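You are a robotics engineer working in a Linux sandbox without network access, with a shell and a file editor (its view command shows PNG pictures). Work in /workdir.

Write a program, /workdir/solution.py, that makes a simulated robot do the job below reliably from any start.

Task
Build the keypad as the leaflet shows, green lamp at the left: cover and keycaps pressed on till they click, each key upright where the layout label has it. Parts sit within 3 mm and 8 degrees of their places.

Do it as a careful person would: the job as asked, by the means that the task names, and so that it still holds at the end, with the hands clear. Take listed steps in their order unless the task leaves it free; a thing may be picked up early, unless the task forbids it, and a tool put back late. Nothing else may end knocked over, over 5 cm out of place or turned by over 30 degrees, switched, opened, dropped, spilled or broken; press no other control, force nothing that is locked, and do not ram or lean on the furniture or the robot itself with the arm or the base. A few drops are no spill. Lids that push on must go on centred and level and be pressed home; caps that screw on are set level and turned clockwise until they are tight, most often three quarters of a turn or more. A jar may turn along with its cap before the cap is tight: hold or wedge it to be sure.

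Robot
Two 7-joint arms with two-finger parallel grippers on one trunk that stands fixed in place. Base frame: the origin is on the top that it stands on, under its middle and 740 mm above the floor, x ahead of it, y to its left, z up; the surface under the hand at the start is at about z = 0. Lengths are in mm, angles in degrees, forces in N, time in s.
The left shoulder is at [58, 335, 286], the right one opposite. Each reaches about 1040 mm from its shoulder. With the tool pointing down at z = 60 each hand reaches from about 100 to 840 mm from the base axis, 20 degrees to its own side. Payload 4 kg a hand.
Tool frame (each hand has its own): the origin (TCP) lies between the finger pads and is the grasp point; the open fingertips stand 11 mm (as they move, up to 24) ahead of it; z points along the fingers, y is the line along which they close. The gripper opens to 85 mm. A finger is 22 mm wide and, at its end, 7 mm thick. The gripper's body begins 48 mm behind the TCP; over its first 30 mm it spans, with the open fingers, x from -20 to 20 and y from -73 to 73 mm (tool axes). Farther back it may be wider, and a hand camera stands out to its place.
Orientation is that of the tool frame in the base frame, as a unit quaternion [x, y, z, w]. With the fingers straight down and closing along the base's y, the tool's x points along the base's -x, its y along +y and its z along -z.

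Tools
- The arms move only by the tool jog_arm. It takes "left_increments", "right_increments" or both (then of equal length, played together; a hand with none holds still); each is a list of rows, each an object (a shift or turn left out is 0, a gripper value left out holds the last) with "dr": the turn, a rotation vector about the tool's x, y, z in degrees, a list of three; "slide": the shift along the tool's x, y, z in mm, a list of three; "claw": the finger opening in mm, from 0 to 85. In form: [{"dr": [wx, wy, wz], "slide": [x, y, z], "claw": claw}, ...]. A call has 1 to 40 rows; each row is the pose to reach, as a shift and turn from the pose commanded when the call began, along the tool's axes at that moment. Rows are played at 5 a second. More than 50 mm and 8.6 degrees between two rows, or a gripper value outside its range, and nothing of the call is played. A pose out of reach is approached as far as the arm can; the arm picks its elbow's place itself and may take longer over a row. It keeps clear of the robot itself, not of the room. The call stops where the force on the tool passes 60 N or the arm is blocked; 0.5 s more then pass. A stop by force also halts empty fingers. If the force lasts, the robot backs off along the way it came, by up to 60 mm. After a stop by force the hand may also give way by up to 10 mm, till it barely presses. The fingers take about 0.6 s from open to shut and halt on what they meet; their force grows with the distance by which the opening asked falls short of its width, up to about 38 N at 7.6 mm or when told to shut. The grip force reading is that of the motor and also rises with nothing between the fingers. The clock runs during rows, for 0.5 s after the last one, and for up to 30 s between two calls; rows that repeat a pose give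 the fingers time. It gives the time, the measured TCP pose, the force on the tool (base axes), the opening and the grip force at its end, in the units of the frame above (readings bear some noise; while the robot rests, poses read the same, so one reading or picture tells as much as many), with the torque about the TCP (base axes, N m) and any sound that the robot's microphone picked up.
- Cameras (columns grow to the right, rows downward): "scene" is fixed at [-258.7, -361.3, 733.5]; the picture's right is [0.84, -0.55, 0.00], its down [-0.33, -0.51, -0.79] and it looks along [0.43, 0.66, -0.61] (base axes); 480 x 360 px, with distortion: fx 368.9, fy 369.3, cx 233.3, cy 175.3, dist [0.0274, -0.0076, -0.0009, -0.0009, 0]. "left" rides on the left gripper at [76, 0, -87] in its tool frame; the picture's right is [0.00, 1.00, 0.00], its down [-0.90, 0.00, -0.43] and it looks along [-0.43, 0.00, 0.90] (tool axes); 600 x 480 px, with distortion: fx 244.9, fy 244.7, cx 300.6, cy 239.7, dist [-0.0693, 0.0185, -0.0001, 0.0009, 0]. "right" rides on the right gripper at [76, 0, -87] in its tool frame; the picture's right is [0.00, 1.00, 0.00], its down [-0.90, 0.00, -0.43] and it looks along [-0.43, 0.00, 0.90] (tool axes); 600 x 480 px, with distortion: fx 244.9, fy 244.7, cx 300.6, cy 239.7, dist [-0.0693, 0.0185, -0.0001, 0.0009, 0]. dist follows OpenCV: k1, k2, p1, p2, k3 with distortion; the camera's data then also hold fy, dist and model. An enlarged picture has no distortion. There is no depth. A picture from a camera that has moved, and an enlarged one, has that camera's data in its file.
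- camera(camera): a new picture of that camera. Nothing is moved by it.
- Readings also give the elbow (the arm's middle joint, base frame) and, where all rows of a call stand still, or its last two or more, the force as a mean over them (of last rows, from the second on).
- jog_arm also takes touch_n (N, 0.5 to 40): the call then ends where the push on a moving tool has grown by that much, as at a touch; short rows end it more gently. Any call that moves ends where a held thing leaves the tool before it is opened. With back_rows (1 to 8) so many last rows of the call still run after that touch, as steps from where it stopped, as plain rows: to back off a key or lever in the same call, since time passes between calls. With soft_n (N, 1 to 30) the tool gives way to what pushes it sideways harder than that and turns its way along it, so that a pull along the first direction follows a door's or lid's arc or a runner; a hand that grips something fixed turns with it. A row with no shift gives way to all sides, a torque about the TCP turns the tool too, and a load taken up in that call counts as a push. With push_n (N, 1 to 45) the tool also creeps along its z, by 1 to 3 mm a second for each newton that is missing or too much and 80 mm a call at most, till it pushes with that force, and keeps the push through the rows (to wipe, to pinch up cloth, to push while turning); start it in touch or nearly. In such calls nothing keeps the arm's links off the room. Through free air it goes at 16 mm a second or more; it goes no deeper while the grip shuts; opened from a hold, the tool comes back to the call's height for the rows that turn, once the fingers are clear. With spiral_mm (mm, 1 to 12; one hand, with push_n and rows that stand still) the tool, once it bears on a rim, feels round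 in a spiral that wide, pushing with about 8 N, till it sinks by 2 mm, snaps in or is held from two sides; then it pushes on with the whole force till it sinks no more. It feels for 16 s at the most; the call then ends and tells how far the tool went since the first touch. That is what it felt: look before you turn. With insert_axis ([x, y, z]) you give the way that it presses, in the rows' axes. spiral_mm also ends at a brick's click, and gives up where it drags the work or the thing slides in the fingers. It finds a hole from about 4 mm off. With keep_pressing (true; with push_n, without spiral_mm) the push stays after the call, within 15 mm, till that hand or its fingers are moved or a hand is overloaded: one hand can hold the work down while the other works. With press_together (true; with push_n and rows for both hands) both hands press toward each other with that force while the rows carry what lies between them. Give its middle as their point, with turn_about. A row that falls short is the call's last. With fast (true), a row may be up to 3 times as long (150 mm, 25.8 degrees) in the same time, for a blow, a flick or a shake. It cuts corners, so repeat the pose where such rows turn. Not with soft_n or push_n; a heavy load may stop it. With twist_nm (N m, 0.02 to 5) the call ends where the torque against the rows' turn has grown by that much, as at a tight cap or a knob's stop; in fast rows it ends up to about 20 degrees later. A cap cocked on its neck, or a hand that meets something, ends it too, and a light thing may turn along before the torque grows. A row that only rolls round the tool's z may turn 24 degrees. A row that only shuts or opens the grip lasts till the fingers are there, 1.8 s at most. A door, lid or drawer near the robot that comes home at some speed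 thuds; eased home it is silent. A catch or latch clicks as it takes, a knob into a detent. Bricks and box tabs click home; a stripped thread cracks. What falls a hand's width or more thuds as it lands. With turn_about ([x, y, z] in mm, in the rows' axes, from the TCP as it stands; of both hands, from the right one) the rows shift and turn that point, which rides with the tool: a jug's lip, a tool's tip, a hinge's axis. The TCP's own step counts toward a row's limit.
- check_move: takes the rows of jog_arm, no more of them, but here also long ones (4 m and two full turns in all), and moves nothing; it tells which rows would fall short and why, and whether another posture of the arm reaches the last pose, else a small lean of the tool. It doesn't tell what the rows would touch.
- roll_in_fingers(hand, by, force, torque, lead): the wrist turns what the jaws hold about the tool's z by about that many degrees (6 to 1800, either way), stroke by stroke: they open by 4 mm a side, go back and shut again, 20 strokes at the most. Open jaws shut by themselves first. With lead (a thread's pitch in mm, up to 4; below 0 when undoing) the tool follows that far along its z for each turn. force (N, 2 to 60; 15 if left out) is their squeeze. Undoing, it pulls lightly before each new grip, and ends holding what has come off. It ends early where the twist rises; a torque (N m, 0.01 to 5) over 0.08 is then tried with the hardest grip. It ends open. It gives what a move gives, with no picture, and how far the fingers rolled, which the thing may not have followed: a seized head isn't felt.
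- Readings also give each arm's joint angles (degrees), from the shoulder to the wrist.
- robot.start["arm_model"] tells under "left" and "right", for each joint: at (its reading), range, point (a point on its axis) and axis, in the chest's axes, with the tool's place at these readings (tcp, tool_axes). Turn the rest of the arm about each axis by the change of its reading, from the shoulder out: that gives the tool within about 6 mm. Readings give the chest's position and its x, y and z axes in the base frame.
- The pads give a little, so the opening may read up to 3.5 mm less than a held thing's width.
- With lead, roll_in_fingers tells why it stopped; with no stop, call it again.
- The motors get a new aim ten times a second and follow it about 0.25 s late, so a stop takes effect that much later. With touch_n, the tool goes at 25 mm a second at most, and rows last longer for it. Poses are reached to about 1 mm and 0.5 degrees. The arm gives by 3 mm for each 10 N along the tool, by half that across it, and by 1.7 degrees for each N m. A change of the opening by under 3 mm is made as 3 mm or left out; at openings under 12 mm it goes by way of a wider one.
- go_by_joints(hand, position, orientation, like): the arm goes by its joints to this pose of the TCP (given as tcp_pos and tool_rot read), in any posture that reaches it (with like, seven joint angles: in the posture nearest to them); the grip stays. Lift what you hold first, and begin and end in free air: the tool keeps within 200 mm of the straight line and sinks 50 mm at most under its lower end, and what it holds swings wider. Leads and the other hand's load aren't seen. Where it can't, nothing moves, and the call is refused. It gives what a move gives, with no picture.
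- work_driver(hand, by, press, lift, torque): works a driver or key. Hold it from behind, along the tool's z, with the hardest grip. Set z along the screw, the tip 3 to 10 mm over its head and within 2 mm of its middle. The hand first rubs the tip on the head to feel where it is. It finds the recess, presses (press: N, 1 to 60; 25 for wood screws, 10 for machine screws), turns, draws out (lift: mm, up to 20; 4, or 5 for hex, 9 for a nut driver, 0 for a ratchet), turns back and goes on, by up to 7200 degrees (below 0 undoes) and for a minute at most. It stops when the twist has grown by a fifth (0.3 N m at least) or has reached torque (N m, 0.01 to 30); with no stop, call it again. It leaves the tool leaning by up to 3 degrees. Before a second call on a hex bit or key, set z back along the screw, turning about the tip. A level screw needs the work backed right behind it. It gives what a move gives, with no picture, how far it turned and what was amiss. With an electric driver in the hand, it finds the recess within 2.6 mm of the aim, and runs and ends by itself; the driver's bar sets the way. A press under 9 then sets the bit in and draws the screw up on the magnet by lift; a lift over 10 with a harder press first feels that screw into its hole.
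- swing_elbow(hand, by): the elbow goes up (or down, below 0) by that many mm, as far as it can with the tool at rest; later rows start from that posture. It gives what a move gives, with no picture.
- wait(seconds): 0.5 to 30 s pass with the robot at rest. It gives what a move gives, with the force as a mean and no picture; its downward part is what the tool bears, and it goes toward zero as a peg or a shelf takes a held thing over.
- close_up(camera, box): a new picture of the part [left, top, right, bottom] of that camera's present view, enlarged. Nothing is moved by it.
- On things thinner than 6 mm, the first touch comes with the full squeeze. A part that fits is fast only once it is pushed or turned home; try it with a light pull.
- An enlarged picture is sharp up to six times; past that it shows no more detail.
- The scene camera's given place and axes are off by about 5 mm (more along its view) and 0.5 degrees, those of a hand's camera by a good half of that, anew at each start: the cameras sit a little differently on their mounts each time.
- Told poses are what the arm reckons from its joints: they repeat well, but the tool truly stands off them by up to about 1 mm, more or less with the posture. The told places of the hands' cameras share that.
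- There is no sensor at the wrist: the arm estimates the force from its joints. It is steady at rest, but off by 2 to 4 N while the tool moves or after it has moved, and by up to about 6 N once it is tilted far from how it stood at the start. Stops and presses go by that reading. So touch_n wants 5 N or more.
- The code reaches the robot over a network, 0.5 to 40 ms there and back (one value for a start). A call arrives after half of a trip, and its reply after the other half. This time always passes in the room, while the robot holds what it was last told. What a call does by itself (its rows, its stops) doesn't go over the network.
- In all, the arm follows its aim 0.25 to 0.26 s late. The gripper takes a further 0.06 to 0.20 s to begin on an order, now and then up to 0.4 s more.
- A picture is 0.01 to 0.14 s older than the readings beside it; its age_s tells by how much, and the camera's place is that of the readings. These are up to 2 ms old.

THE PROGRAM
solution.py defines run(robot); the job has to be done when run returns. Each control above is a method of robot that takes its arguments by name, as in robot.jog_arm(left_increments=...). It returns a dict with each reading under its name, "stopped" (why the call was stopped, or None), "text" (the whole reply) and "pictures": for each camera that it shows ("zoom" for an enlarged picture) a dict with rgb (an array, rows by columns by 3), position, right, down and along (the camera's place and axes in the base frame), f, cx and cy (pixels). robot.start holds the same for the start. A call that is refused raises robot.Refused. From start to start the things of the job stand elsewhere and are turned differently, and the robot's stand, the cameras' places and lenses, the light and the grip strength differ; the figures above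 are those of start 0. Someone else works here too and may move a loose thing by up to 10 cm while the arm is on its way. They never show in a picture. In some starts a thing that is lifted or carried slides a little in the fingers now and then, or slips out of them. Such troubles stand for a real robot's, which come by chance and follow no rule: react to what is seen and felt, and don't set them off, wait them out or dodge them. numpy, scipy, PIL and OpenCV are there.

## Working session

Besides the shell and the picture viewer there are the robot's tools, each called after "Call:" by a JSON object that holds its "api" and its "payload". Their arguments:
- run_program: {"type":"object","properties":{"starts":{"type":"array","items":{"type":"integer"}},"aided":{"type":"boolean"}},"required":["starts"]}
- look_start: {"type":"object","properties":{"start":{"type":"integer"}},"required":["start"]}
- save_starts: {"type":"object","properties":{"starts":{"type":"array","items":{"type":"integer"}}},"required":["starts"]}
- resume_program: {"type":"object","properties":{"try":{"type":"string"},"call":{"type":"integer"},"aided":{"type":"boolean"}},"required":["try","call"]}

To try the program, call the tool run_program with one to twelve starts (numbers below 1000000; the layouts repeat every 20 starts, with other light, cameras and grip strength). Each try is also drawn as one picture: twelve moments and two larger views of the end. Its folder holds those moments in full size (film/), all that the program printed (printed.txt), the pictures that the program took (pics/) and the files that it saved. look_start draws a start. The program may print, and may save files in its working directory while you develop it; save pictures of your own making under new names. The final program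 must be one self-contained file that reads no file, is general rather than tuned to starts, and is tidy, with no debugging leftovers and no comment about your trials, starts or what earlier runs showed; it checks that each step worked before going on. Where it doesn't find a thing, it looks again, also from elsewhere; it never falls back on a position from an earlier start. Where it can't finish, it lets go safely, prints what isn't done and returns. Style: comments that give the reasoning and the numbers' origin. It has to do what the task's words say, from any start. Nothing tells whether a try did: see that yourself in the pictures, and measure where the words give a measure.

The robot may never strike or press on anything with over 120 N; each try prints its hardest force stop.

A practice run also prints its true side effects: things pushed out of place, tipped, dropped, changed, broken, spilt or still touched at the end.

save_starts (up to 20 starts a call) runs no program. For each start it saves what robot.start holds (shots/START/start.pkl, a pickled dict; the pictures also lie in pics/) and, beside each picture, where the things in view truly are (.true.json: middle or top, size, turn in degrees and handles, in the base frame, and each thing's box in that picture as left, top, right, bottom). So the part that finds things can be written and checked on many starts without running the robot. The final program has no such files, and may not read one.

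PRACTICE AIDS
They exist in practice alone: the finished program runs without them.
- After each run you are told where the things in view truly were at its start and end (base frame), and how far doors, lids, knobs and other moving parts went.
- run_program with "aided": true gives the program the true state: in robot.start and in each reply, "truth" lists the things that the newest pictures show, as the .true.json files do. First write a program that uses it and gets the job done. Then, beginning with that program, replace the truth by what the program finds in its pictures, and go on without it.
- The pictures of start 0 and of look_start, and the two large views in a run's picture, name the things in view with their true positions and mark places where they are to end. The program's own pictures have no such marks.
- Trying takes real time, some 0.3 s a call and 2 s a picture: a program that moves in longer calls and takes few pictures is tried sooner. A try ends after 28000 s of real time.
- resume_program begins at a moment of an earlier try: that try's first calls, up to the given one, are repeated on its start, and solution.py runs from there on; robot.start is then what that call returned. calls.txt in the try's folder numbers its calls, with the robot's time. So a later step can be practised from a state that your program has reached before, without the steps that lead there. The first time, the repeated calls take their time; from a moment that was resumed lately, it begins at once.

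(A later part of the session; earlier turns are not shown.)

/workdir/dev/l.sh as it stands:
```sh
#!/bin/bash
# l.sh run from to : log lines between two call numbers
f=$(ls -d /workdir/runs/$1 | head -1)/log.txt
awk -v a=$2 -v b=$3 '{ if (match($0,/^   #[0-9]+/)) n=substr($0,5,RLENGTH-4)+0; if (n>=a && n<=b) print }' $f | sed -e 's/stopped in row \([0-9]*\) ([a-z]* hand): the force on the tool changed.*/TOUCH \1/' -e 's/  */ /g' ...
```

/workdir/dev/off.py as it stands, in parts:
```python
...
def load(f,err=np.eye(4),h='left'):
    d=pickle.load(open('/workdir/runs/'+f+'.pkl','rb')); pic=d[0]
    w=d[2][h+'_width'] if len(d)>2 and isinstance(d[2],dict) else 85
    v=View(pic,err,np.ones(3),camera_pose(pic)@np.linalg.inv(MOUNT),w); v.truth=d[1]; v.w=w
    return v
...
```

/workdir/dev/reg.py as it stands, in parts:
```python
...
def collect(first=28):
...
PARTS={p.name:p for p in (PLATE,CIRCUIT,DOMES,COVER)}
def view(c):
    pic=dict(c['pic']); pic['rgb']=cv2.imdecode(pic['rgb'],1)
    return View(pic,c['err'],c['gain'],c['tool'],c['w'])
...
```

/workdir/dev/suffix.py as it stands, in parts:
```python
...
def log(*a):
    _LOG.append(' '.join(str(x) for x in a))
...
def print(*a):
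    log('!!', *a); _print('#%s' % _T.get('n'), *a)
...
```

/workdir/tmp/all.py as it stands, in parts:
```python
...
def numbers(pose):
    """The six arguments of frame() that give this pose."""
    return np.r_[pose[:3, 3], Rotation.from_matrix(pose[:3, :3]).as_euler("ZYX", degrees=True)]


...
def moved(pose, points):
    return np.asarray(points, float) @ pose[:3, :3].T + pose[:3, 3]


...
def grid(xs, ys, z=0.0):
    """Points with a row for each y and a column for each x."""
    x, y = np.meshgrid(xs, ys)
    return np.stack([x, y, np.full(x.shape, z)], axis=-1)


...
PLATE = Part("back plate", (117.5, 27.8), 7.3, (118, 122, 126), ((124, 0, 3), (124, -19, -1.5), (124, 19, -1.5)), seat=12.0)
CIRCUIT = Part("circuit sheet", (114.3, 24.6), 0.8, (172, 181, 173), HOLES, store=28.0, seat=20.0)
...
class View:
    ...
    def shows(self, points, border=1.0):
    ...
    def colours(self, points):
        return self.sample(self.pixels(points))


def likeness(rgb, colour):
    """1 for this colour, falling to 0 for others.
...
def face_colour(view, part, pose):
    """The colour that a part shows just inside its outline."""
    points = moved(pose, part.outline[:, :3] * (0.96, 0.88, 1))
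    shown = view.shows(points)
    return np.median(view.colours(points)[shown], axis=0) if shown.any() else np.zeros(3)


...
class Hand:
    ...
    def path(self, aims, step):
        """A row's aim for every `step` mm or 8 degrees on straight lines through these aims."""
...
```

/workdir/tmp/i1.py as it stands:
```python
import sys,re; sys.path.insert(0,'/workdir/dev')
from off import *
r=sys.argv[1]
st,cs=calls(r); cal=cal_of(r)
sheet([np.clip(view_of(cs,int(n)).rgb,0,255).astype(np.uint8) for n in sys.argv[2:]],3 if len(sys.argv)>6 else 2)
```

```bash
cd /workdir; dev/l.sh 053_start24 48 135 170 | cut -c1-190 | grep -v 'swing_elbow' | head -120; python3 tmp/i1.py 053_start24 58 64 73 83
```

```text
 #48 t=86.4 l 5 [324.7 333.2 50.6 -89.99 -19.46] F [2.1, 0.4, -1.1] w 64.0 0.1 j [-8, 31, 19, 137, -54, 35, -14] 
 #49 t=88.6 l 8 [ 303.1 310.6 94.8 -135.22 -11.32] F [2.1, -1.0, -0.5] w 85.1 0.0 j [10, 21, 19, 134, -22, 38, -18] 
 #50 t=90.7 l 8 [ 280.8 287.8 98. -179.88 -2.98] F [2.2, -0.5, -1.2] w 85.1 0.0 j [18, 15, 11, 140, -7, 28, -2] 
 #51 close_up [56, 0, 545, 390]
 measure back plate 8 [325.25 288.6 12.76 -90.24 0.28 1.49] ('vs guess', array([-1.22, 0.23, 1.32, -0.21, 0.28, 1.49])) [([325.0, 282.0, 19.0], -90.0, 0, [12.0, 27.0])]
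 measure back plate 8 [325.29 288.57 12.82 -90.24 0.26 1.94] ('vs guess', array([ 0.03, 0.04, 0.06, 0. , -0.01, 0.45])) [([325.0, 282.0, 19.0], -90.0, 0, [12.0, 27.0])]
 sight_jig [-0.06 0.15 -0.06 0.01]
== laying the circuit sheet
 measure circuit sheet 8 [169.42 565.35 33.55 152.73 3.59 -1.41] ('vs guess', array([-9.57, 0.09, 5.55, -0.27, 3.59, -1.41])) [([442.0, 585.0, 28.0], -93.0, 0, [28.0, 29.
 measure circuit sheet 8 [173.02 562.4 38.46 152.61 4.38 -1.28] ('vs guess', array([-4.85, 0.86, 4.63, -0.1 , 0.79, 0.14])) [([442.0, 585.0, 28.0], -93.0, 0, [28.0, 29.0]
 #52 t=94.4 l 13 [ 166.3 538.1 130.1 -104.96 -15.85] F [2.7, -2.7, 1.1] w 85.1 0.0 j [-34, 22, 42, 127, -18, 54, 13] 
 #54 close_up [60, 0, 541, 384]
 #55 t=99.3 l 13 [ 365.3 307.7 300.2 -164.75 -16.05] F [1.3, -0.1, 0.4] w 85.1 0.0 j [3, 12, 4, 96, -5, 87, -13] 
 #56 camera 
 #57 t=101.4 l 5 [ 411.9 306.5 298. -164.86 -15.95] F [2.7, 0.0, -0.9] w 85.1 0.1 j [4, 18, 5, 88, -5, 89, -13] 
 #58 camera 
 measure circuit sheet 8 [443. 584.13 28.7 87.54 0.2 0.51] ('vs guess', array([-0.65, -3.06, 0.7 , -2.46, 0.2 , 0.51])) [([442.0, 585.0, 28.0], -93.0, 0, [28.0, 29.0])]
 measure circuit sheet 8 [443.09 583.95 29.09 87.53 0.22 0.31] ('vs guess', array([-0.17, -0.09, 0.39, -0.01, 0.01, -0.19])) [([442.0, 585.0, 28.0], -93.0, 0, [28.0, 29.0
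 #59 t=104.1 l 8 [ 270.7 242.7 239.3 -195.25 -27.78] F [3.2, 1.3, 1.0] w 85.1 0.0 j [14, 16, -6, 109, -1, 83, -5] 
 #60 camera 
 #61 t=106.9 l 9 [ 345.6 35.3 308.4 -195.06 -3.23] F [2.5, 2.1, -0.6] w 85.1 0.2 j [35, 17, -13, 86, 2, 80, -33] 
 #62 camera 
 measure circuit sheet 8 [-84.46 399.6 25.29 142.42 -1.54 30.39] ('vs guess', array([-1.77, 1.41, -2.71, -1.58, -1.54, 30.39])) [([442.0, 585.0, 28.0], -93.0, 0, [28.0, 2
 measure circuit sheet 8 [-85.38 398.91 25.92 142.27 -2.19 37.55] ('vs guess', array([ 0.32, 1.28, -0.02, 0.2 , -0.64, 7.16])) [([442.0, 585.0, 28.0], -93.0, 0, [28.0, 29
 measure circuit sheet 8 [330.36 267.85 37.07 89.44 -1.24 1.87] ('vs guess', array([ 1.08, -1.42, 9.07, -0.56, -1.24, 1.87])) [([442.0, 585.0, 28.0], -93.0, 0, [28.0, 29.
 measure circuit sheet 8 [332.59 263. 45.06 89.6 -0.54 10.25] ('vs guess', array([-4.66, -2.01, 8.16, 0.14, 0.71, 8.38])) [([442.0, 585.0, 28.0], -93.0, 0, [28.0, 29.0])]
 #63 t=110.1 l 10 [ 308.6 263.9 136.1 -179.76 -15.87] F [0.4, -1.7, 0.4] w 85.1 0.0 j [9, 20, -2, 122, -3, 54, -9] 
 #64 close_up [64, 0, 534, 375]
 measure circuit sheet 8 [283.45 282.45 50.28 89.9 -0.06 3.01] ('vs guess', array([ 3.45, -3.86, 5.23, -0.1 , -0.06, 3.01])) [([442.0, 585.0, 28.0], -93.0, 0, [28.0, 29.0
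 measure circuit sheet 8 [283.55 282.57 50.42 89.96 0.01 2.97] ('vs guess', array([ 0.11, -0.09, 0.14, 0.06, 0.07, -0.05])) [([442.0, 585.0, 28.0], -93.0, 0, [28.0, 29.0]
 measure circuit sheet 8 [334.8 275.35 40.43 89.81 0.09 -1.23] ('vs guess', array([-3.66, 7.79, -4.62, -0.19, 0.09, -1.23])) [([442.0, 585.0, 28.0], -93.0, 0, [28.0, 29.0
 measure circuit sheet 8 [332.14 281.04 33.79 89.8 0.01 4.12] ('vs guess', array([ 5.7 , 2.82, -6.57, -0.01, -0.08, 5.35])) [([442.0, 585.0, 28.0], -93.0, 0, [28.0, 29.0]
 sight_jig [ 0.44 0.29 -0.01 -0.03]
 #65 t=112.5 l 8 [ 320.8 295.8 113. -134.79 -17.75] F [2.1, -2.6, -0.4] w 64.0 0.1 j [-1, 23, 6, 125, -18, 48, -24] 
 #66 t=114.6 l 8 [334.2 325.8 77.2 -90.57 -20.11] F [2.7, -1.0, 1.3] w 64.0 0.0 j [-13, 26, 10, 134, -42, 36, -30] 
 #67 close_up [97, 52, 483, 361]
 measure circuit sheet 5 None [([442.0, 585.0, 28.0], -93.0, 0, [28.0, 29.0])]
!! laying the circuit sheet: the circuit sheet is no longer where it was; trying again
 #68 t=115.6 l 2 [334.1 326.3 90. -90.65 -20.12] F [3.1, -2.4, -3.1] w 64.0 0.0 j [-12, 24, 12, 133, -39, 38, -32] 
 #69 t=118.2 l 8 [ 311.4 303.2 104.5 -135.38 -11.38] F [2.5, 0.5, 0.6] w 85.1 0.2 j [3, 20, 8, 131, -16, 39, -27] 
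 #70 t=120.3 l 8 [ 287.8 281.2 117. -179.76 -3.09] F [1.3, 1.4, -0.7] w 85.1 0.0 j [10, 12, 0, 137, -1, 34, -10] 
 #71 close_up [71, 0, 528, 366]
 #72 t=122.6 l 8 [ 406.4 281.1 298.9 -180. -15.87] F [2.1, -1.2, 0.9] w 85.1 0.1 j [7, 18, 1, 88, -2, 89, -6] 
 #73 camera 
 measure circuit sheet 8 [443.14 584.14 28.27 87.47 0.08 1.15] ('vs guess', array([-0.64, -0.21, 2.27, -2.53, 0.08, 1.15])) [([442.0, 585.0, 28.0], -93.0, 0, [28.0, 29.0]
 measure circuit sheet 8 [443.32 583.61 29.26 87.46 0.08 0.56] ('vs guess', array([-0.52, -0.19, 1. , -0.01, 0. , -0.59])) [([442.0, 585.0, 28.0], -93.0, 0, [28.0, 29.0])
 measure circuit sheet 8 [332.25 289.1 30.7 90.02 0.52 10.43] ('vs guess', array([-7.67, -0.31, 4.7 , 0.02, 0.52, 10.43])) [([442.0, 585.0, 28.0], -93.0, 0, [28.0, 29.0])
 measure circuit sheet 8 [333.13 288.62 32.47 90.13 0.79 9.64] ('vs guess', array([-0.5 , -0.55, 1.89, 0.06, 0.28, -0.79])) [([442.0, 585.0, 28.0], -93.0, 0, [28.0, 29.0]
 measure circuit sheet 8 [441.6 588.04 19.71 87.46 0.04 10.06] ('vs guess', array([-2.74, -1.66, 5.71, -2.54, 0.04, 10.06])) [([442.0, 585.0, 28.0], -93.0, 0, [28.0, 29.0
 measure circuit sheet 8 [442. 586.62 21.94 87.45 0.05 10.12] ('vs guess', array([-1.4 , -0.06, 2.28, -0.02, 0. , 0.06])) [([442.0, 585.0, 28.0], -93.0, 0, [28.0, 29.0])]
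 measure circuit sheet 8 [325.87 296.07 17.96 90.04 0.51 19.42] ('vs guess', array([-3.71, 0.07, 3.96, 0.04, 0.51, 19.42])) [([442.0, 585.0, 28.0], -93.0, 0, [28.0, 29.0]
 measure circuit sheet 8 [328.09 291.59 22.47 90.09 0.65 16.25] ('vs guess', array([-4.52, -0.61, 4.95, 0.01, 0.15, -3.17])) [([442.0, 585.0, 28.0], -93.0, 0, [28.0, 29.0
 #74 t=126.2 l 9 [ 283.4 291.3 106.9 -180.01 -3.21] F [1.7, -1.0, 1.9] w 85.1 0.0 j [9, 14, 0, 139, -1, 31, -9] 
 #75 close_up [87, 0, 519, 344]
 measure circuit sheet 8 [438.7 597.37 6.22 87.87 0.13 -4.62] ('vs guess', array([-2.41, -1.77, 6.22, -2.13, 0.13, -4.62])) [([442.0, 585.0, 28.0], -93.0, 0, [28.0, 29.0]
 measure circuit sheet 8 [439.33 593.97 8.93 87.63 0.22 8.86] ('vs guess', array([-3.38, -0.96, 2.63, -0.23, 0.11, 13.49])) [([442.0, 585.0, 28.0], -93.0, 0, [28.0, 29.0]
 measure circuit sheet 8 [322.67 295.45 12.24 90.12 0.52 0.44] ('vs guess', array([-10.33, -2.73, 12.24, 0.12, 0.52, 0.44])) [([442.0, 585.0, 28.0], -93.0, 0, [28.0, 29.0
 measure circuit sheet 8 [325.72 296.17 17.66 90.15 0.77 19.56] ('vs guess', array([ 0.67, -3.01, 5.46, 0.03, 0.25, 19.12])) [([442.0, 585.0, 28.0], -93.0, 0, [28.0, 29.0
 measure circuit sheet 8 [323.37 270.55 13.52 89.51 -0.58 3.55] ('vs guess', array([ 3.78, -3.43, 13.52, -0.49, -0.58, 3.55])) [([442.0, 585.0, 28.0], -93.0, 0, [28.0, 29
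 measure circuit sheet 8 [326.16 272.71 18.72 89.62 -0.35 18.75] ('vs guess', array([ 2.23, -2.45, 5.34, 0.09, 0.24, 15.2 ])) [([442.0, 585.0, 28.0], -93.0, 0, [28.0, 29.
 measure circuit sheet 8 [-33.16 307.52 -4.52 -0.6 -1.87 -17.11] ('vs guess', array([ -2.09, -1.26, -4.52, -0.6 , -1.87, -17.11])) [([442.0, 585.0, 28.0], -93.0, 0, [28.0
 measure circuit sheet 8 [-34.72 307.39 -5.12 -0.66 -2.39 -18.61] ('vs guess', array([-1.58, 0.02, -0.57, -0.21, -0.48, -1.5 ])) [([442.0, 585.0, 28.0], -93.0, 0, [28.0, 
 #76 t=129.4 l 9 [ 413.8 288.7 298.3 -179.95 -15.74] F [1.1, 0.8, 0.1] w 85.1 0.0 j [6, 19, 1, 87, -2, 90, -4] 
 #77 camera 
 measure circuit sheet 8 [443.02 584.49 28.06 87.49 0.11 1.54] ('vs guess', array([-0.28, -0.1 , 2.06, 0.49, 0.11, 1.54])) [([442.0, 585.0, 28.0], -93.0, 0, [28.0, 29.0])
 measure circuit sheet 8 [443.21 583.97 29.01 87.5 0.16 0.99] ('vs guess', array([-0.52, -0.19, 0.96, 0. , 0.05, -0.55])) [([442.0, 585.0, 28.0], -93.0, 0, [28.0, 29.0])]
 measure circuit sheet 8 [330.6 291.11 27.33 90.18 0.92 11.66] ('vs guess', array([-5.67, 1.34, 1.33, 0.18, 0.92, 11.66])) [([442.0, 585.0, 28.0], -93.0, 0, [28.0, 29.0])
 measure circuit sheet 8 [332.98 289.5 31.87 90.43 1.38 9.56] ('vs guess', array([-1.68, -1.42, 4.91, 0.15, 0.5 , -2.11])) [([442.0, 585.0, 28.0], -93.0, 0, [28.0, 29.0])
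 measure circuit sheet 8 [441.39 588.09 20.08 87.47 0. 9.53] ('vs guess', array([-2.61, -1.59, 6.08, 0.47, 0. , 9.53])) [([442.0, 585.0, 28.0], -93.0, 0, [28.0, 29.0])]
 measure circuit sheet 8 [441.64 587.23 21.29 87.47 0.06 9.91] ('vs guess', array([-0.84, -0.08, 1.24, -0.01, 0.06, 0.39])) [([442.0, 585.0, 28.0], -93.0, 0, [28.0, 29.0]
 measure circuit sheet 8 [324.85 295.6 16.35 90.21 0.98 19. ] ('vs guess', array([-4.18, 1.08, 2.35, 0.21, 0.98, 19. ])) [([442.0, 585.0, 28.0], -93.0, 0, [28.0, 29.0])]
 measure circuit sheet 8 [324.49 295.74 15.66 90.45 1.42 20.94] ('vs guess', array([ 0.15, 0.12, -0.77, 0.08, 0.49, 1.94])) [([442.0, 585.0, 28.0], -93.0, 0, [28.0, 29.0]
 measure circuit sheet 8 [323.61 295.44 13.9 90.12 0.8 20.67] ('vs guess', array([-10.34, -6.67, 13.9 , 0.12, 0.8 , 20.67])) [([442.0, 585.0, 28.0], -93.0, 0, [28.0, 29.0
 measure circuit sheet 8 [324.21 295.66 15.12 90.34 1.23 21.73] ('vs guess', array([ 0.2 , -0.13, 1.36, 0.06, 0.48, 1.06])) [([442.0, 585.0, 28.0], -93.0, 0, [28.0, 29.0]
 #78 t=133.2 l 7 [ 270.6 242.3 239.7 -195.42 -28.16] F [3.4, 1.1, -0.6] w 85.1 0.1 j [15, 16, -6, 109, -1, 84, -5] 
 #79 camera 
 #80 t=137.0 l 9 [ 346.4 36.2 307.9 -194.84 -2.9 ] F [1.4, 1.3, -0.5] w 85.1 0.1 j [35, 17, -13, 87, 2, 79, -33] 
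 #81 camera 
 measure circuit sheet 8 [331.42 264.78 41.06 89.55 -0.19 9.33] ('vs guess', array([-2. , -2.49, 15.06, -0.45, -0.19, 9.33])) [([442.0, 585.0, 28.0], -93.0, 0, [28.0, 29.
 measure circuit sheet 8 [332.88 262.47 46.01 89.79 -0.07 12.44] ('vs guess', array([-2.29, -0.65, 5.14, 0.22, 0.16, 3.11])) [([442.0, 585.0, 28.0], -93.0, 0, [28.0, 29.0
 #82 t=140.1 l 10 [ 307.6 262.4 136.7 -179.77 -16.1 ] F [2.2, 1.0, -0.7] w 85.1 0.0 j [9, 20, -2, 121, -3, 54, -10] 
 #83 close_up [65, 0, 535, 375]
 measure circuit sheet 8 [331.61 280.8 33.01 -90.17 -0.13 -5. ] ('vs guess', array([-18.32, 1.5 , -13.01, -0.01, -0.21, 7.45])) [([442.0, 585.0, 28.0], -93.0, 0, [28.0, 2
 measure circuit sheet 8 [331.45 281.11 32.61 -90.12 -0.29 -5.33] ('vs guess', array([-0.31, -0.13, -0.41, 0.04, -0.16, -0.33])) [([442.0, 585.0, 28.0], -93.0, 0, [28.0, 
 sight_jig [ 0.42 0.09 -0.02 -0.03]
 #84 t=142.8 l 8 [ 320.4 249.5 113.8 -225.1 -18.12] F [1.4, 2.9, 1.9] w 64.0 0.0 j [16, 26, -10, 119, 13, 53, 10] 
 #85 t=144.9 l 8 [ 332.8 235.7 76.6 -270.27 -19.71] F [0.8, 1.1, 2.3] w 64.0 0.1 j [26, 30, -14, 126, 34, 43, 23] 
 #86 close_up [115, 56, 497, 362]
 measure circuit sheet 5 [326.18 280.78 31.4 -90.16 -0.06 -5.36] ('vs guess', array([ 0.34, -5.13, -1.69, -0.02, 0.22, -0.04])) [([442.0, 585.0, 28.0], -93.0, 0, [28.0, 2
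 #87 t=147.7 l 11 [ 328.5 234.7 50.8 -270.27 -19.71] F [0.5, 2.2, 2.0] w 64.0 0.0 j [28, 34, -11, 127, 37, 38, 19] 
 #88 t=148.8 l 2 [ 328.5 234.7 50.7 -270.27 -19.71] F [0.5, 2.1, 2.1] w 46.1 0.1 j [28, 34, -11, 127, 37, 38, 19] 
 #89 t=150.4 l 5 [ 328.1 234.7 63.5 -270.11 -19.71] F [-0.2, 0.7, 1.0] w 46.1 0.1 j [27, 32, -12, 127, 35, 40, 21] 
!! laying the circuit sheet: the circuit sheet is not in the fingers; trying again
 #90 t=151.5 l 2 [ 328.1 234.7 63.5 -270.2 -19.62] F [-0.3, 0.6, 1.0] w 57.9 0.0 j [27, 32, -12, 127, 35, 40, 21] 
 #91 t=152.6 l 3 [ 328.2 234.3 89.2 -270.2 -19.62] F [0.7, 0.3, -0.6] w 57.9 0.0 j [26, 28, -15, 126, 32, 45, 24] 
 #92 t=154.8 l 8 [ 308.5 258.2 103.3 -224.88 -11.38] F [0.1, 0.1, -0.6] w 85.1 0.0 j [13, 22, -10, 128, 12, 42, 12] 
 #93 t=156.9 l 8 [ 287.2 280.4 116.6 -180.35 -2.86] F [0.3, -2.2, -0.9] w 85.1 0.1 j [10, 12, -2, 137, 0, 33, -11] 
 #94 close_up [75, 0, 527, 361]
 #95 t=159.3 l 8 [ 405.4 281.9 298.5 -179.77 -15.98] F [1.5, 1.1, 0.6] w 85.1 0.0 j [6, 18, 0, 88, -2, 89, -6] 
 #96 camera 
 measure circuit sheet 8 [443.12 584. 28.38 87.43 -0.05 1.13] ('vs guess', array([-0.76, -0.22, 2.38, 0.43, -0.05, 1.13])) [([442.0, 585.0, 28.0], -93.0, 0, [28.0, 29.0])
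 measure circuit sheet 8 [443.3 583.53 29.37 87.41 -0.11 0.57] ('vs guess', array([-0.47, -0.19, 1. , -0.02, -0.06, -0.56])) [([442.0, 585.0, 28.0], -93.0, 0, [28.0, 29.0
 measure circuit sheet 8 [330.19 290.43 26.87 90.06 0.66 13.61] ('vs guess', array([-6.35, 1.75, 0.87, 0.06, 0.66, 13.61])) [([442.0, 585.0, 28.0], -93.0, 0, [28.0, 29.0]
 measure circuit sheet 8 [332.14 288.88 30.77 90.14 0.82 11.43] ('vs guess', array([-1.6 , -0.99, 4.23, 0.04, 0.18, -2.19])) [([442.0, 585.0, 28.0], -93.0, 0, [28.0, 29.0
 #97 t=162.1 l 8 [ 288. 288.9 115.2 -179.77 -3.44] F [1.6, 0.5, -1.0] w 85.1 0.0 j [8, 13, -1, 137, 0, 33, -9] 
 #98 close_up [83, 0, 524, 353]
 measure circuit sheet 8 [329.12 283.61 33.83 89.8 -0.09 8.76] ('vs guess', array([-3.26, 1.02, 3.06, -0.2 , -0.09, 8.76])) [([442.0, 585.0, 28.0], -93.0, 0, [28.0, 29.0]
 measure circuit sheet 8 [441.53 587.65 20.14 87.56 0.12 8.88] ('vs guess', array([-3.13, -1.6 , 6.14, -2.44, 0.12, 8.88])) [([442.0, 585.0, 28.0], -93.0, 0, [28.0, 29.0]
 measure circuit sheet 8 [442.02 586.61 22.27 87.43 -0.04 8.97] ('vs guess', array([-1.02, -0.19, 2.18, -0.1 , -0.18, 0.09])) [([442.0, 585.0, 28.0], -93.0, 0, [28.0, 29.
 measure circuit sheet 8 [327.36 292.97 21.18 90.09 0.69 17.52] ('vs guess', array([-6.81, -1.42, 7.18, 0.09, 0.69, 17.52])) [([442.0, 585.0, 28.0], -93.0, 0, [28.0, 29.0
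 measure circuit sheet 8 [331.37 289.18 29.23 90.09 0.73 12.46] ('vs guess', array([-3.9 , -1.41, 8.84, -0.01, 0.04, -5.06])) [([442.0, 585.0, 28.0], -93.0, 0, [28.0, 29.
 #99 t=164.2 l 4 [ 287.3 289.4 112.4 -180.22 -2.98] F [1.6, -0.2, 0.2] w 85.1 0.2 j [8, 13, -1, 138, -1, 32, -8] 
 #100 close_up [82, 0, 521, 351]
 measure circuit sheet 8 [438.41 597.97 5.12 87.66 0.29 -8.59] ('vs guess', array([-1.8 , -1.47, 5.12, -2.34, 0.29, -8.59])) [([442.0, 585.0, 28.0], -93.0, 0, [28.0, 29.0
 measure circuit sheet 8 [440.52 591.09 16.4 87.73 0.58 -6.94] ('vs guess', array([-6.85, -4.05, 10.76, 0.11, 0.28, 1.66])) [([442.0, 585.0, 28.0], -93.0, 0, [28.0, 29.0]
 #101 t=167.3 l 9 [ 413.2 286.6 299.7 -179.9 -15.63] F [1.8, -0.3, -0.6] w 85.1 0.0 j [6, 19, 0, 87, -2, 90, -5] 
 #102 camera 
 measure circuit sheet 8 [442.72 584.04 28. 87.44 0.06 1.49] ('vs guess', array([-0.74, 0.18, 2. , 0.44, 0.06, 1.49])) [([442.0, 585.0, 28.0], -93.0, 0, [28.0, 29.0])]
 measure circuit sheet 8 [442.96 583.45 29.19 87.45 0.08 0.71] ('vs guess', array([-0.58, -0.24, 1.2 , 0.01, 0.02, -0.78])) [([442.0, 585.0, 28.0], -93.0, 0, [28.0, 29.0]
 measure circuit sheet 8 [441.25 586.96 20.84 87.45 0. 8.16] ('vs guess', array([-3.74, -1.51, 6.84, 0.45, 0. , 8.16])) [([442.0, 585.0, 28.0], -93.0, 0, [28.0, 29.0])]
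```

View /workdir/tmp/v.png

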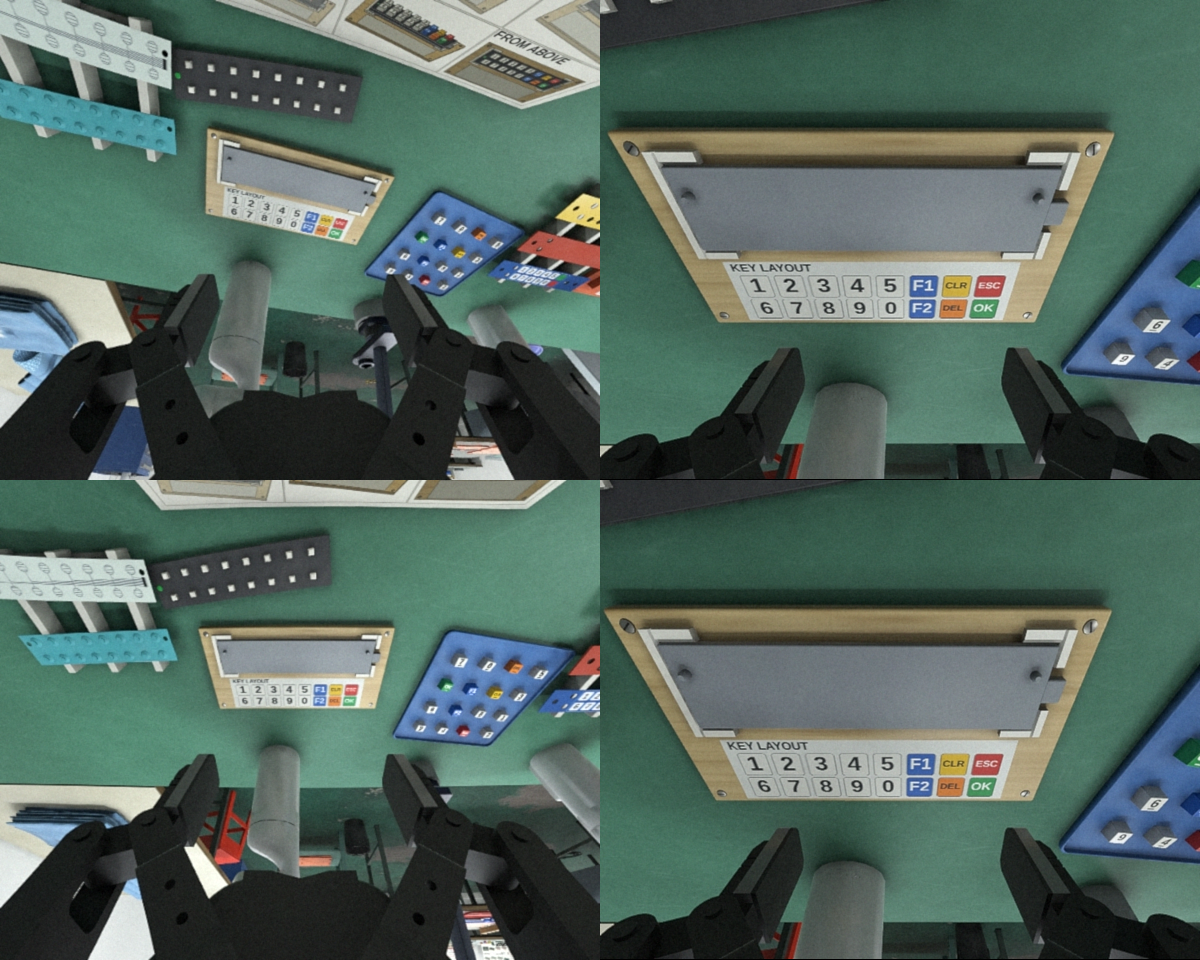

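```bash
cd /workdir; cat dev/reg.py; ls runs | awk -F_ '{print $1}' | uniq -c | tail -32 | tr '\n' ' '; ls -la tmp/reg.pkl; dev/l.sh 053_start24 103 135 120 | grep -v 'swing_elbow\|measure' | cut -c1-140 | head -40
```

```text
"""collects all measure() calls of the logged runs for offline regression"""
import sys,re,os; sys.path.insert(0,'/workdir/dev')
from off import *
def nums(s): return np.array([float(x) for x in s.replace(',',' ').split()])
def collect(first=28):
    out=[]
    for d in sorted(glob.glob('/workdir/runs/0*')):
        r=os.path.basename(d)
        if int(r[:3])<first or not os.path.exists(d+'/calls.pkl'): continue
        L=open(d+'/log.txt').read().split('\n')
        if not any(l.startswith('  calibrate') for l in L): continue
        cs=pickle.load(open(d+'/calls.pkl','rb'))[1]
        err={}; gain={}; n=None; hand=None; jigs={}
        for l in L:
            m=re.match(r'   #(\d+) (camera|close_up)',l)
            if m: n=int(m.group(1)); hand=cs[n-1][1]['camera']
            if l.startswith('  calibrate'):
                a=[nums(g) for g in re.findall(r'\[([^\]]*)\]',l)]
                err[hand]=frame(*a[0]); jig=frame(*a[1])@np.linalg.inv(NEST); jigs[hand]=jig
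                v=view_of(cs,n,err[hand]); blank=moved(jig,grid(np.linspace(-20,100,25),[-14,-17],JIG.top))
                gain[hand]=PAPER/np.median(v.colours(blank)[v.shows(blank)],axis=0) if v.shows(blank).any() else np.ones(3)
            m=re.match(r"  measure (back plate|circuit sheet|dome sheet|cover) (\d) \[([^\]]*)\] \('vs guess', array\(\[([^\]]*)\]\)\)(.*)",l)
            if m and hand in err and cs[n-1][0]=='close_up':
                p=frame(*nums(m.group(3))); g=p@np.linalg.inv(frame(*nums(m.group(4))))
                if out and out[-1]['run']==r and out[-1]['n']==n: continue
                name,kw,rep=cs[n-1]; k=n-1
                while 'left_tcp_pos' not in cs[k][2]: k-=1
                pic=dict(rep['pictures']['zoom'])
                w=cs[k][2][hand+'_width']; held=cs[k][2][hand+'_grasp_force']>2.5
                out.append(dict(run=r,n=n,part=m.group(1),reach=int(m.group(2)),guess=g,old=p,pic=pic,err=err[hand],gain=gain[hand],tool=tool_of(cs[k][2],hand),w=w,held=held,truth=m.group(5),jig=jigs[hand]))
    return out
PARTS={p.name:p for p in (PLATE,CIRCUIT,DOMES,COVER)}
def view(c):
    pic=dict(c['pic']); pic['rgb']=cv2.imdecode(pic['rgb'],1)
    return View(pic,c['err'],c['gain'],c['tool'],c['w'])
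def args(c):
    part=PARTS[c['part']]
    if c['held']: return part,c['guess'],(4,2,3,2,3,2),c['reach'],(25/49 if part is DOMES else 1.0)
    return part,c['guess'],((10,10,6,5,2,2) if c['reach']==8 else (4,4,2,2,1,1)),c['reach'],1.0
if __name__=='__main__':
    C=collect(); pickle.dump(C,open('/workdir/tmp/reg.pkl','wb'))
    import collections; print(len(C),collections.Counter((c['part'],c['held']) for c in C))
      1 036       1 037      12 038       1 039       1 040       1 041       1 042       1 043       2 044      12 045       8 046       1 047       1 048       1 049       1 050       1 051       1 052      12 053       1 054       1 055       1 056       1 057       1 058       1 059       1 060       1 061       1 062       1 063       1 064       1 065       1 066       1 067 -rw-r--r-- 1 agent agent 434024504 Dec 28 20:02 tmp/reg.pkl
 #103 t=170.8 l 7 [ 270.7 242.6 239.5 -195.13 -28. ] F [4.3, 0.4, 0.0] w 85.1 0.1 j [14, 16, -7, 109, -1, 83, -5] 
 #104 camera 
 #105 t=174.7 l 9 [ 345.6 35.6 307.1 -194.95 -3.26] F [1.7, 2.5, -1.0] w 85.1 0.2 j [35, 17, -13, 86, 2, 80, -33] 
 #106 camera 
 #107 t=178.9 l 8 [ 422. 273.2 316.9 -190.93 -9.44] F [2.7, -0.5, -0.3] w 85.1 0.2 j [7, 15, -3, 87, 1, 87, 1] 
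 #108 t=181.0 l 8 [ 413. 518.3 299.6 -195.19 -15.88] F [2.2, -0.4, 1.2] w 85.1 0.0 j [-17, 22, 6, 82, 8, 88, 37] 
 #109 camera 
 #110 t=183.7 l 8 [ 380.5 585.8 101.7 -180.22 9.64] F [-0.2, -0.4, -1.5] w 85.1 0.0 j [-41, 26, 4, 118, -18, 30, 59] 
 #111 close_up [85, 0, 521, 349]
 sight_jig [-0.16 0.02 -0.02 0. ]
 #112 t=185.9 l 8 [ 410.4 562.7 95.8 -226.41 -0.96] F [2.7, 1.2, -0.8] w 64.0 0.1 j [-34, 31, -1, 109, 2, 40, 78] 
 #113 t=188.1 l 8 [ 440.4 541.5 70.7 -272.57 -12.09] F [0.0, 0.7, 1.1] w 64.0 0.0 j [-23, 34, -3, 113, 25, 31, 92] 
 #114 close_up [100, 67, 496, 383]
 #115 t=190.7 l 10 [ 440.3 541.5 47.2 -272.44 -11.94] F [1.8, -0.7, 1.1] w 64.0 0.0 j [-23, 37, -2, 114, 27, 27, 90] 
 #116 t=192.0 l 2 [ 440.4 541.5 47.4 -272.45 -11.86] F [1.9, -0.2, 1.2] w 48.8 18.3 j [-23, 37, -2, 114, 27, 27, 90] 
 #117 t=193.5 l 5 [ 440.2 541.5 59. -272.45 -11.86] F [0.1, 0.9, -1.4] w 48.8 17.7 j [-23, 35, -2, 114, 26, 29, 91] 
 #118 t=196.2 l 11 [ 325.6 244.7 58.5 -270.16 -12.02] F [-0.6, 0.9, 0.0] w 48.8 18.0 j [28, 28, -2, 132, 25, 28, 38] 
 #119 close_up [53, 14, 552, 413]
 sight_jig [ 0.19 -0.12 -0.15 -0.03]
 #120 t=197.2 l 2 [ 324.5 245.1 49. -270.15 -11.94] F [1.2, 1.5, 0.8] w 48.8 17.8 j [28, 30, -1, 133, 26, 26, 37] 
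 #121 close_up [49, 12, 549, 412]
 sight_jig [-0.12 0.01 0.09 -0. ]
 #122 t=198.3 l 2 [ 324.8 244.3 48.9 -270.12 -11.77] F [1.3, 2.2, 0.9] w 48.8 18.1 j [29, 30, -1, 133, 26, 25, 36] 
 #123 t=200.4 l 8 [ 325.1 244.3 43.8 -270.11 -11.85] F [0.1, 0.3, 1.4] w 48.8 17.8 j [29, 30, 0, 133, 26, 24, 36] 
 #124 t=201.5 l 2 [ 324.9 244.4 43.7 -270.26 -11.53] F [0.2, 1.0, 1.3] w 57.9 0.1 j [28, 30, -1, 133, 26, 24, 36] 
 #125 t=203.0 l 5 [ 325. 243.9 59.3 -270.27 -11.45] F [-0.8, 1.2, -1.2] w 57.9 0.0 j [27, 28, -2, 132, 25, 28, 38] 
 #126 t=205.2 l 8 [ 303. 266.2 96.9 -225.28 -7.03] F [2.4, 0.4, 0.6] w 85.1 0.1 j [20, 19, 1, 133, 5, 34, 22] 
 #127 t=207.3 l 8 [ 280.5 288.6 103.4 -179.77 -3.09] F [2.7, 0.1, -0.2] w 85.1 0.2 j [18, 14, 10, 140, -6, 30, -4] 
 #128 close_up [68, 0, 534, 372]
 sight_jig [ 0.14 0.18 -0.05 -0.02]
== laying the dome sheet
 #129 t=210.6 l 10 [ 289.8 584.7 100.5 -179.87 9.64] F [2.1, -1.8, 0.1] w 85.1 0.1 j [-50, 21, 7, 129, -24, 26, 77] 
 #130 close_up [82, 0, 523, 352]
 sight_jig [-0.05 -0.04 -0.01 0.01]
 #131 t=212.9 l 8 [ 320.8 560.6 95.5 -224.6 -4.9] F [1.6, -0.1, -0.1] w 64.3 0.1 j [-32, 25, 7, 122, 3, 34, 80] 
 #132 t=215.0 l 8 [ 350.3 537.7 74. -269.04 -20.2 ] F [1.3, 1.7, 2.0] w 64.0 0.0 j [-6, 28, 18, 132, 38, 17, 74] 
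 #133 close_up [111, 60, 483, 357]
 #134 t=217.6 l 10 [ 350.8 538.4 48.9 -269.04 -20.2 ] F [-0.1, 1.2, 0.5] w 64.0 0.0 j [-3, 33, 22, 133, 40, 11, 71] 
 #135 t=218.9 l 2 [ 351.4 537.9 50.2 -269.01 -19.88] F [-0.1, 1.8, 3.1] w 26.4 5.2 j [-4, 33, 20, 132, 39, 12, 72] 
```

```bash
cd /workdir; cat > tmp/j1.py <<'E'
import sys; sys.path.insert(0,'/workdir/dev')
from reg import *
C=collect(28); pickle.dump(C,open('/workdir/tmp/reg.pkl','wb'))
import collections
R=collections.defaultdict(list)
for c in C:
    part=PARTS[c['part']]
    if part not in (PLATE,CIRCUIT): continue
    v=view(c); p=c['old']
    col=face_colour(v,part,p)
    pts=moved(p,grid(np.arange(-95,95,0.7),np.arange(-19,19,0.7),part.top))
    g=np.log(v.colours(pts).mean(axis=-1)+20); sh=v.shows(pts)
    st=np.abs(cv2.GaussianBlur(g,(0,0),0.7)-cv2.GaussianBlur(g,(0,0),2.0))
    R[part.name,c['held']].append((col.mean(),np.log(col[0]/col[1]),np.log(col[2]/col[1]),likeness(col,part.colour),likeness(col,(PLATE if part is CIRCUIT else CIRCUIT).colour),np.percentile(st[sh],75)*100,c['run'],c['n'],numbers(p).round()))
for k,r in R.items():
    a=np.array([x[:6] for x in r],float)
    print(k,len(r)); print(np.percentile(a,[0,2,10,50,90,98,100],axis=0).T)
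    if k[0].startswith('circ'):
        for x in sorted(r,key=lambda x:x[0])[:8]: print('   ',np.array(x[:6]),x[6:])
    else:
        for x in sorted(r,key=lambda x:-x[0])[:5]: print('   ',np.array(x[:6]),x[6:])
E
time python3 tmp/j1.py
```

```text
/workdir/tmp/j1.py:14: RuntimeWarning: invalid value encountered in scalar divide
  R[part.name,c['held']].append((col.mean(),np.log(col[0]/col[1]),np.log(col[2]/col[1]),likeness(col,part.colour),likeness(col,(PLATE if part is CIRCUIT else CIRCUIT).colour),np.percentile(st[sh],75)*100,c['run'],c['n'],numbers(p).round()))
Traceback (most recent call last):
  File "/workdir/tmp/j1.py", line 14, in <module>
    R[part.name,c['held']].append((col.mean(),np.log(col[0]/col[1]),np.log(col[2]/col[1]),likeness(col,part.colour),likeness(col,(PLATE if part is CIRCUIT else CIRCUIT).colour),np.percentile(st[sh],75)*100,c['run'],c['n'],numbers(p).round()))
                                                                                                                                                                                 ~~~~~~~~~~~~~^^^^^^^^^^^
IndexError: index -1 is out of bounds for axis 0 with size 0

real	0m13.443s
user	0m5.156s
sys	0m3.048s
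```

```bash
cd /workdir; sed -i 's/^C=collect(28); pickle.dump.*/C=pickle.load(open("\/workdir\/tmp\/reg.pkl","rb"))/; s/^    st=np.abs/    if sh.sum()<100: continue\n    st=np.abs/' tmp/j1.py; time python3 tmp/j1.py
```

```text
('back plate', False) 243
[[ 83.11  90.24  95.7  111.2  134.74 174.55 188.72]
 [ -0.37  -0.05  -0.04  -0.03  -0.03  -0.02   0.12]
 [ -0.17  -0.04   0.02   0.03   0.04   0.04   0.05]
 [  0.01   0.58   0.79   0.96   1.     1.     1.  ]
 [  0.01   0.23   0.29   0.45   0.69   0.99   1.  ]
 [  0.15   0.2    0.23   0.38   0.73   4.64   5.  ]]
    [188.72  -0.05  -0.04   0.49   0.98   4.5 ] ('038_start16', 55, array([432.,  91.,  -2., -91.,  -0.,  -0.]))
    [182.9   -0.04  -0.04   0.53   0.99   4.49] ('038_start16', 89, array([432.,  91.,  -2., -91.,  -0.,  -0.]))
    [177.01  -0.04  -0.04   0.58   0.99   4.64] ('038_start16', 41, array([432.,  91.,  -2., -91.,  -0.,  -0.]))
    [176.88  -0.04  -0.04   0.58   0.99   4.58] ('038_start16', 75, array([432.,  91.,  -2., -91.,  -0.,  -0.]))
    [175.18  -0.05  -0.04   0.58   1.     4.69] ('038_start16', 97, array([432.,  91.,  -2., -91.,  -0.,   0.]))
('back plate', True) 150
[[ 83.14  86.6   91.74 109.18 125.99 130.43 137.08]
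 [ -0.07  -0.04  -0.04  -0.03  -0.02   0.01   0.04]
 [ -0.1   -0.02   0.01   0.03   0.03   0.04   0.05]
 [  0.53   0.69   0.77   0.95   0.99   1.     1.  ]
 [  0.17   0.2    0.26   0.44   0.61   0.67   0.74]
 [  0.21   0.23   0.26   0.42   0.73   0.83   0.98]]
    [137.08  -0.03   0.02   0.96   0.74   0.24] ('053_start26', 42, array([325., 387.,  31., -90.,  -0.,  -1.]))
    [136.29  -0.02   0.01   0.94   0.73   0.24] ('045_start17', 49, array([323., 388.,  34., -90.,   1.,   1.]))
    [131.78  -0.03   0.03   0.98   0.66   0.24] ('046_start17', 45, array([325., 388.,  22., -90.,  -0.,  -0.]))
    [130.4   -0.04   0.03   0.99   0.67   0.24] ('053_start38', 40, array([324., 388.,  31., -90.,  -0.,  -0.]))
    [130.35  -0.03   0.04   0.98   0.61   0.35] ('038_start31', 46, array([327., 336.,  20., -91.,  -0.,   0.]))
('circuit sheet', False) 233
[[107.02 118.62 139.65 160.7  178.87 185.77 202.45]
 [ -0.05  -0.05  -0.05  -0.04  -0.04  -0.03   0.12]
 [ -0.16  -0.05  -0.05  -0.04  -0.03   0.02   0.04]
 [  0.34   0.49   0.85   0.97   0.99   1.     1.  ]
 [  0.2    0.48   0.56   0.68   0.81   0.97   1.  ]
 [  0.2    0.57   2.33   4.14   5.58   6.02   8.4 ]]
    [107.02  -0.03  -0.05   0.48   0.8    0.29] ('045_start49', 84, array([276., 528.,  38.,  90.,  -1.,  -0.]))
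    [110.39  -0.04   0.03   0.46   0.97   0.7 ] ('053_start24', 83, array([332., 281.,  33., -90.,  -0.,  -5.]))
    [111.68  -0.03   0.03   0.46   0.98   0.67] ('053_start24', 98, array([329., 284.,  34.,  90.,  -0.,   9.]))
    [112.15  -0.04   0.02   0.49   0.97   0.24] ('064_start38', 37, array([329., 381.,  33., -90.,   0., -15.]))
    [117.99  -0.03  -0.02   0.61   0.92   0.27] ('045_start49', 80, array([275., 550.,  41.,  90.,   0.,   1.]))
    [118.98  -0.04   0.03   0.55   1.     0.4 ] ('053_start37', 59, array([329., 384.,  35.,  90.,  -0.,   8.]))
    [120.46  -0.03   0.04   0.54   1.     0.67] ('053_start24', 86, array([326., 281.,  31., -90.,  -0.,  -5.]))
    [122.61  -0.04   0.02   0.6    1.     0.2 ] ('060_start38', 34, array([331., 382.,  32., -90.,  -0.,  -5.]))
('circuit sheet', True) 127
[[132.42 140.77 148.01 165.77 182.38 189.07 196.23]
 [ -0.05  -0.05  -0.04  -0.04  -0.03  -0.03  -0.03]
 [ -0.05  -0.05  -0.04  -0.04  -0.03  -0.02  -0.02]
 [  0.79   0.86   0.91   0.98   0.99   1.     1.  ]
 [  0.45   0.5    0.54   0.66   0.77   0.81   0.82]
 [  1.59   1.69   1.75   2.96   4.55   4.79   5.08]]
    [132.42  -0.04  -0.05   0.79   0.82   3.81] ('052_start34', 38, array([277., 241.,  40., -89.,   0.,  -0.]))
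    [133.42  -0.04  -0.05   0.8    0.82   3.77] ('052_start34', 40, array([278., 241.,  29., -89.,   0.,   0.]))
    [140.46  -0.04  -0.04   0.86   0.81   2.89] ('028_start12', 51, array([324., 289.,  33., -90.,  -0.,   0.]))
    [141.06  -0.04  -0.04   0.87   0.8    4.56] ('067_start33', 44, array([329.,  88.,  39., -89.,   0.,   0.]))
    [143.27  -0.04  -0.04   0.88   0.79   4.54] ('053_start33', 99, array([324.,  88.,  29., -90.,  -0.,   0.]))
    [144.12  -0.04  -0.05   0.89   0.78   4.59] ('067_start33', 46, array([328.,  88.,  30., -89.,   0.,   0.]))
    [144.68  -0.03  -0.03   0.89   0.82   1.74] ('046_start49', 104, array([273., 539.,  39., -90.,   0.,   0.]))
    [144.97  -0.04  -0.05   0.9    0.77   3.85] ('045_start34', 71, array([275., 238.,  29., -90.,  -0.,  -1.]))
real	0m23.126s
user	0m17.381s
sys	0m0.685s
```

```bash
cd /workdir; cat > tmp/j2.py <<'E'
import sys; sys.path.insert(0,'/workdir/dev')
from reg import *
C=pickle.load(open("/workdir/tmp/reg.pkl","rb"))
import collections
R=collections.defaultdict(list)
for c in C:
    part=PARTS[c['part']]
    if part not in (PLATE,CIRCUIT) or c['held'] or c['reach']!=8: continue
    v=view(c); p=c['old']
    col=face_colour(v,part,p)
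    pts=moved(p,grid(np.arange(-95,95,0.7),np.arange(-19,19,0.7),part.top))
    g=np.log(v.colours(pts).mean(axis=-1)+20); sh=v.shows(pts)
    if sh.mean()<0.5: continue
    B=lambda s: cv2.GaussianBlur(g,(0,0),s)
    f=[np.percentile(np.abs(B(a)-B(b))[sh],q)*100 for a,b,q in ((0.7,2,75),(1.2,4,75),(2,6,75),(1.2,4,90),(2,6,90))]
    true='circ' if np.log(col[2]/col[1])<-0.01 and col.mean()>125 else 'plate'
    R[part.name,true].append((*f,c['run'],c['n'],numbers(p).round(),col))
for k,r in R.items():
    a=np.array([x[:5] for x in r],float)
    print(k,len(r)); print(np.percentile(a,[0,2,10,50,90,98,100],axis=0).T)
    for x in sorted(r,key=lambda x:x[1]*(1 if k[1]=='circ' else -1))[:4]: print('   ',np.array(x[:5]),x[5:])
E
time python3 tmp/j2.py
```

```text
('back plate', 'plate') 149
[[0.15 0.2  0.22 0.37 0.66 0.77 0.81]
 [0.17 0.19 0.25 0.41 0.58 0.68 1.15]
 [0.17 0.18 0.23 0.44 0.67 0.89 1.95]
 [0.25 0.28 0.36 0.59 0.86 0.97 2.19]
 [0.25 0.27 0.36 0.64 1.06 1.41 3.48]]
    [0.6  1.15 1.95 2.19 3.48] ('053_start30', 29, array([ 92., 592.,   6.,  72.,  -0.,   1.]), array([122.37, 127.46, 130.91], dtype=float32))
    [0.69 0.76 1.01 1.15 1.67] ('038_start25', 29, array([138.,  98.,  -0., -86.,   0.,  -0.]), array([88.09, 90.7 , 92.94], dtype=float32))
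    [0.75 0.73 0.95 1.06 1.4 ] ('038_start29', 31, array([ 39., 650.,  -0.,  96.,  -0.,  -0.]), array([88.92, 91.9 , 94.87], dtype=float32))
    [0.81 0.67 0.62 0.95 0.86] ('053_start43', 57, array([325., 288.,  13., -90.,   0.,   0.]), array([ 99.41, 102.71, 106.89], dtype=float32))
('circuit sheet', 'circ') 155
[[ 2.23  2.88  3.3   4.42  5.76  6.04  8.4 ]
 [ 2.53  3.58  3.85  4.49  5.53  5.71 10.75]
 [ 2.47  3.36  3.58  4.02  4.79  5.03  9.98]
 [ 4.26  5.26  5.6   6.48  7.98  8.57 17.19]
 [ 3.94  4.58  4.83  5.56  6.71  7.11 15.25]]
    [2.23 2.53 2.47 4.26 3.94] ('062_start39', 47, array([329., 241.,  26., -89.,  -0.,  11.]), array([168.95, 176.5 , 169.92], dtype=float32))
    [2.7  2.75 2.62 4.69 4.13] ('064_start38', 58, array([326., 384.,  25., -90.,   0.,  12.]), array([180.82, 188.03, 180.89], dtype=float32))
    [2.83 2.78 2.66 4.82 4.12] ('049_start17', 60, array([327., 383.,  25., -90.,   0.,  11.]), array([183.32, 190.8 , 183.99], dtype=float32))
    [3.   3.57 3.36 5.25 4.58] ('050_start49', 66, array([275., 538.,  20., -90.,  -0.,   0.]), array([147.07, 153.66, 147.1 ], dtype=float32))
('back plate', 'circ') 11
[[ 4.49  4.49  4.49  4.64  4.69  4.94  5.  ]
 [ 4.42  4.43  4.44  4.52  4.57  6.88  7.46]
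 [ 4.    4.01  4.03  4.07  4.14  6.4   6.97]
 [ 6.51  6.51  6.54  6.75  6.88 12.18 13.5 ]
 [ 5.48  5.49  5.49  5.69  5.73 10.8  12.07]]
    [4.49 4.42 4.   6.51 5.48] ('038_start16', 60, array([432.,  91.,  -2., -91.,  -0.,  -0.]), array([171.69, 179.37, 172.24], dtype=float32))
    [4.49 4.44 4.03 6.54 5.54] ('038_start16', 89, array([432.,  91.,  -2., -91.,  -0.,  -0.]), array([180.15, 188.08, 180.48], dtype=float32))
    [4.5  4.45 4.03 6.55 5.49] ('038_start16', 55, array([432.,  91.,  -2., -91.,  -0.,  -0.]), array([185.44, 194.05, 186.66], dtype=float32))
    [4.69 4.52 4.07 6.88 5.72] ('038_start16', 97, array([432.,  91.,  -2., -91.,  -0.,   0.]), array([172.09, 180.35, 173.09], dtype=float32))
('circuit sheet', 'plate') 8
[[ 0.2   0.21  0.23  0.35  2.1   4.71  5.37]
 [ 0.22  0.23  0.28  0.41  2.84  7.02  8.06]
 [ 0.27  0.28  0.35  0.5   2.96  7.19  8.24]
 [ 0.33  0.36  0.46  0.68  5.12 13.01 14.98]
 [ 0.42  0.45  0.58  0.8   4.78 11.63 13.34]]
    [ 5.37  8.06  8.24 14.98 13.34] ('049_start17', 36, array([259., 463.,  29.,  91.,   1.,   6.]), array([161.38, 142.61, 142.05], dtype=float32))
    [0.7  0.6  0.49 0.89 0.73] ('053_start24', 83, array([332., 281.,  33., -90.,  -0.,  -5.]), array([106.76, 110.76, 113.66], dtype=float32))
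    [0.67 0.58 0.52 0.87 0.84] ('053_start24', 98, array([329., 284.,  34.,  90.,  -0.,   9.]), array([108.54, 111.62, 114.88], dtype=float32))
    [0.29 0.43 0.69 0.73 1.11] ('045_start49', 84, array([276., 528.,  38.,  90.,  -1.,  -0.]), array([106.31, 109.86, 104.89], dtype=float32))
real	0m12.312s
user	0m8.662s
sys	0m0.774s
```

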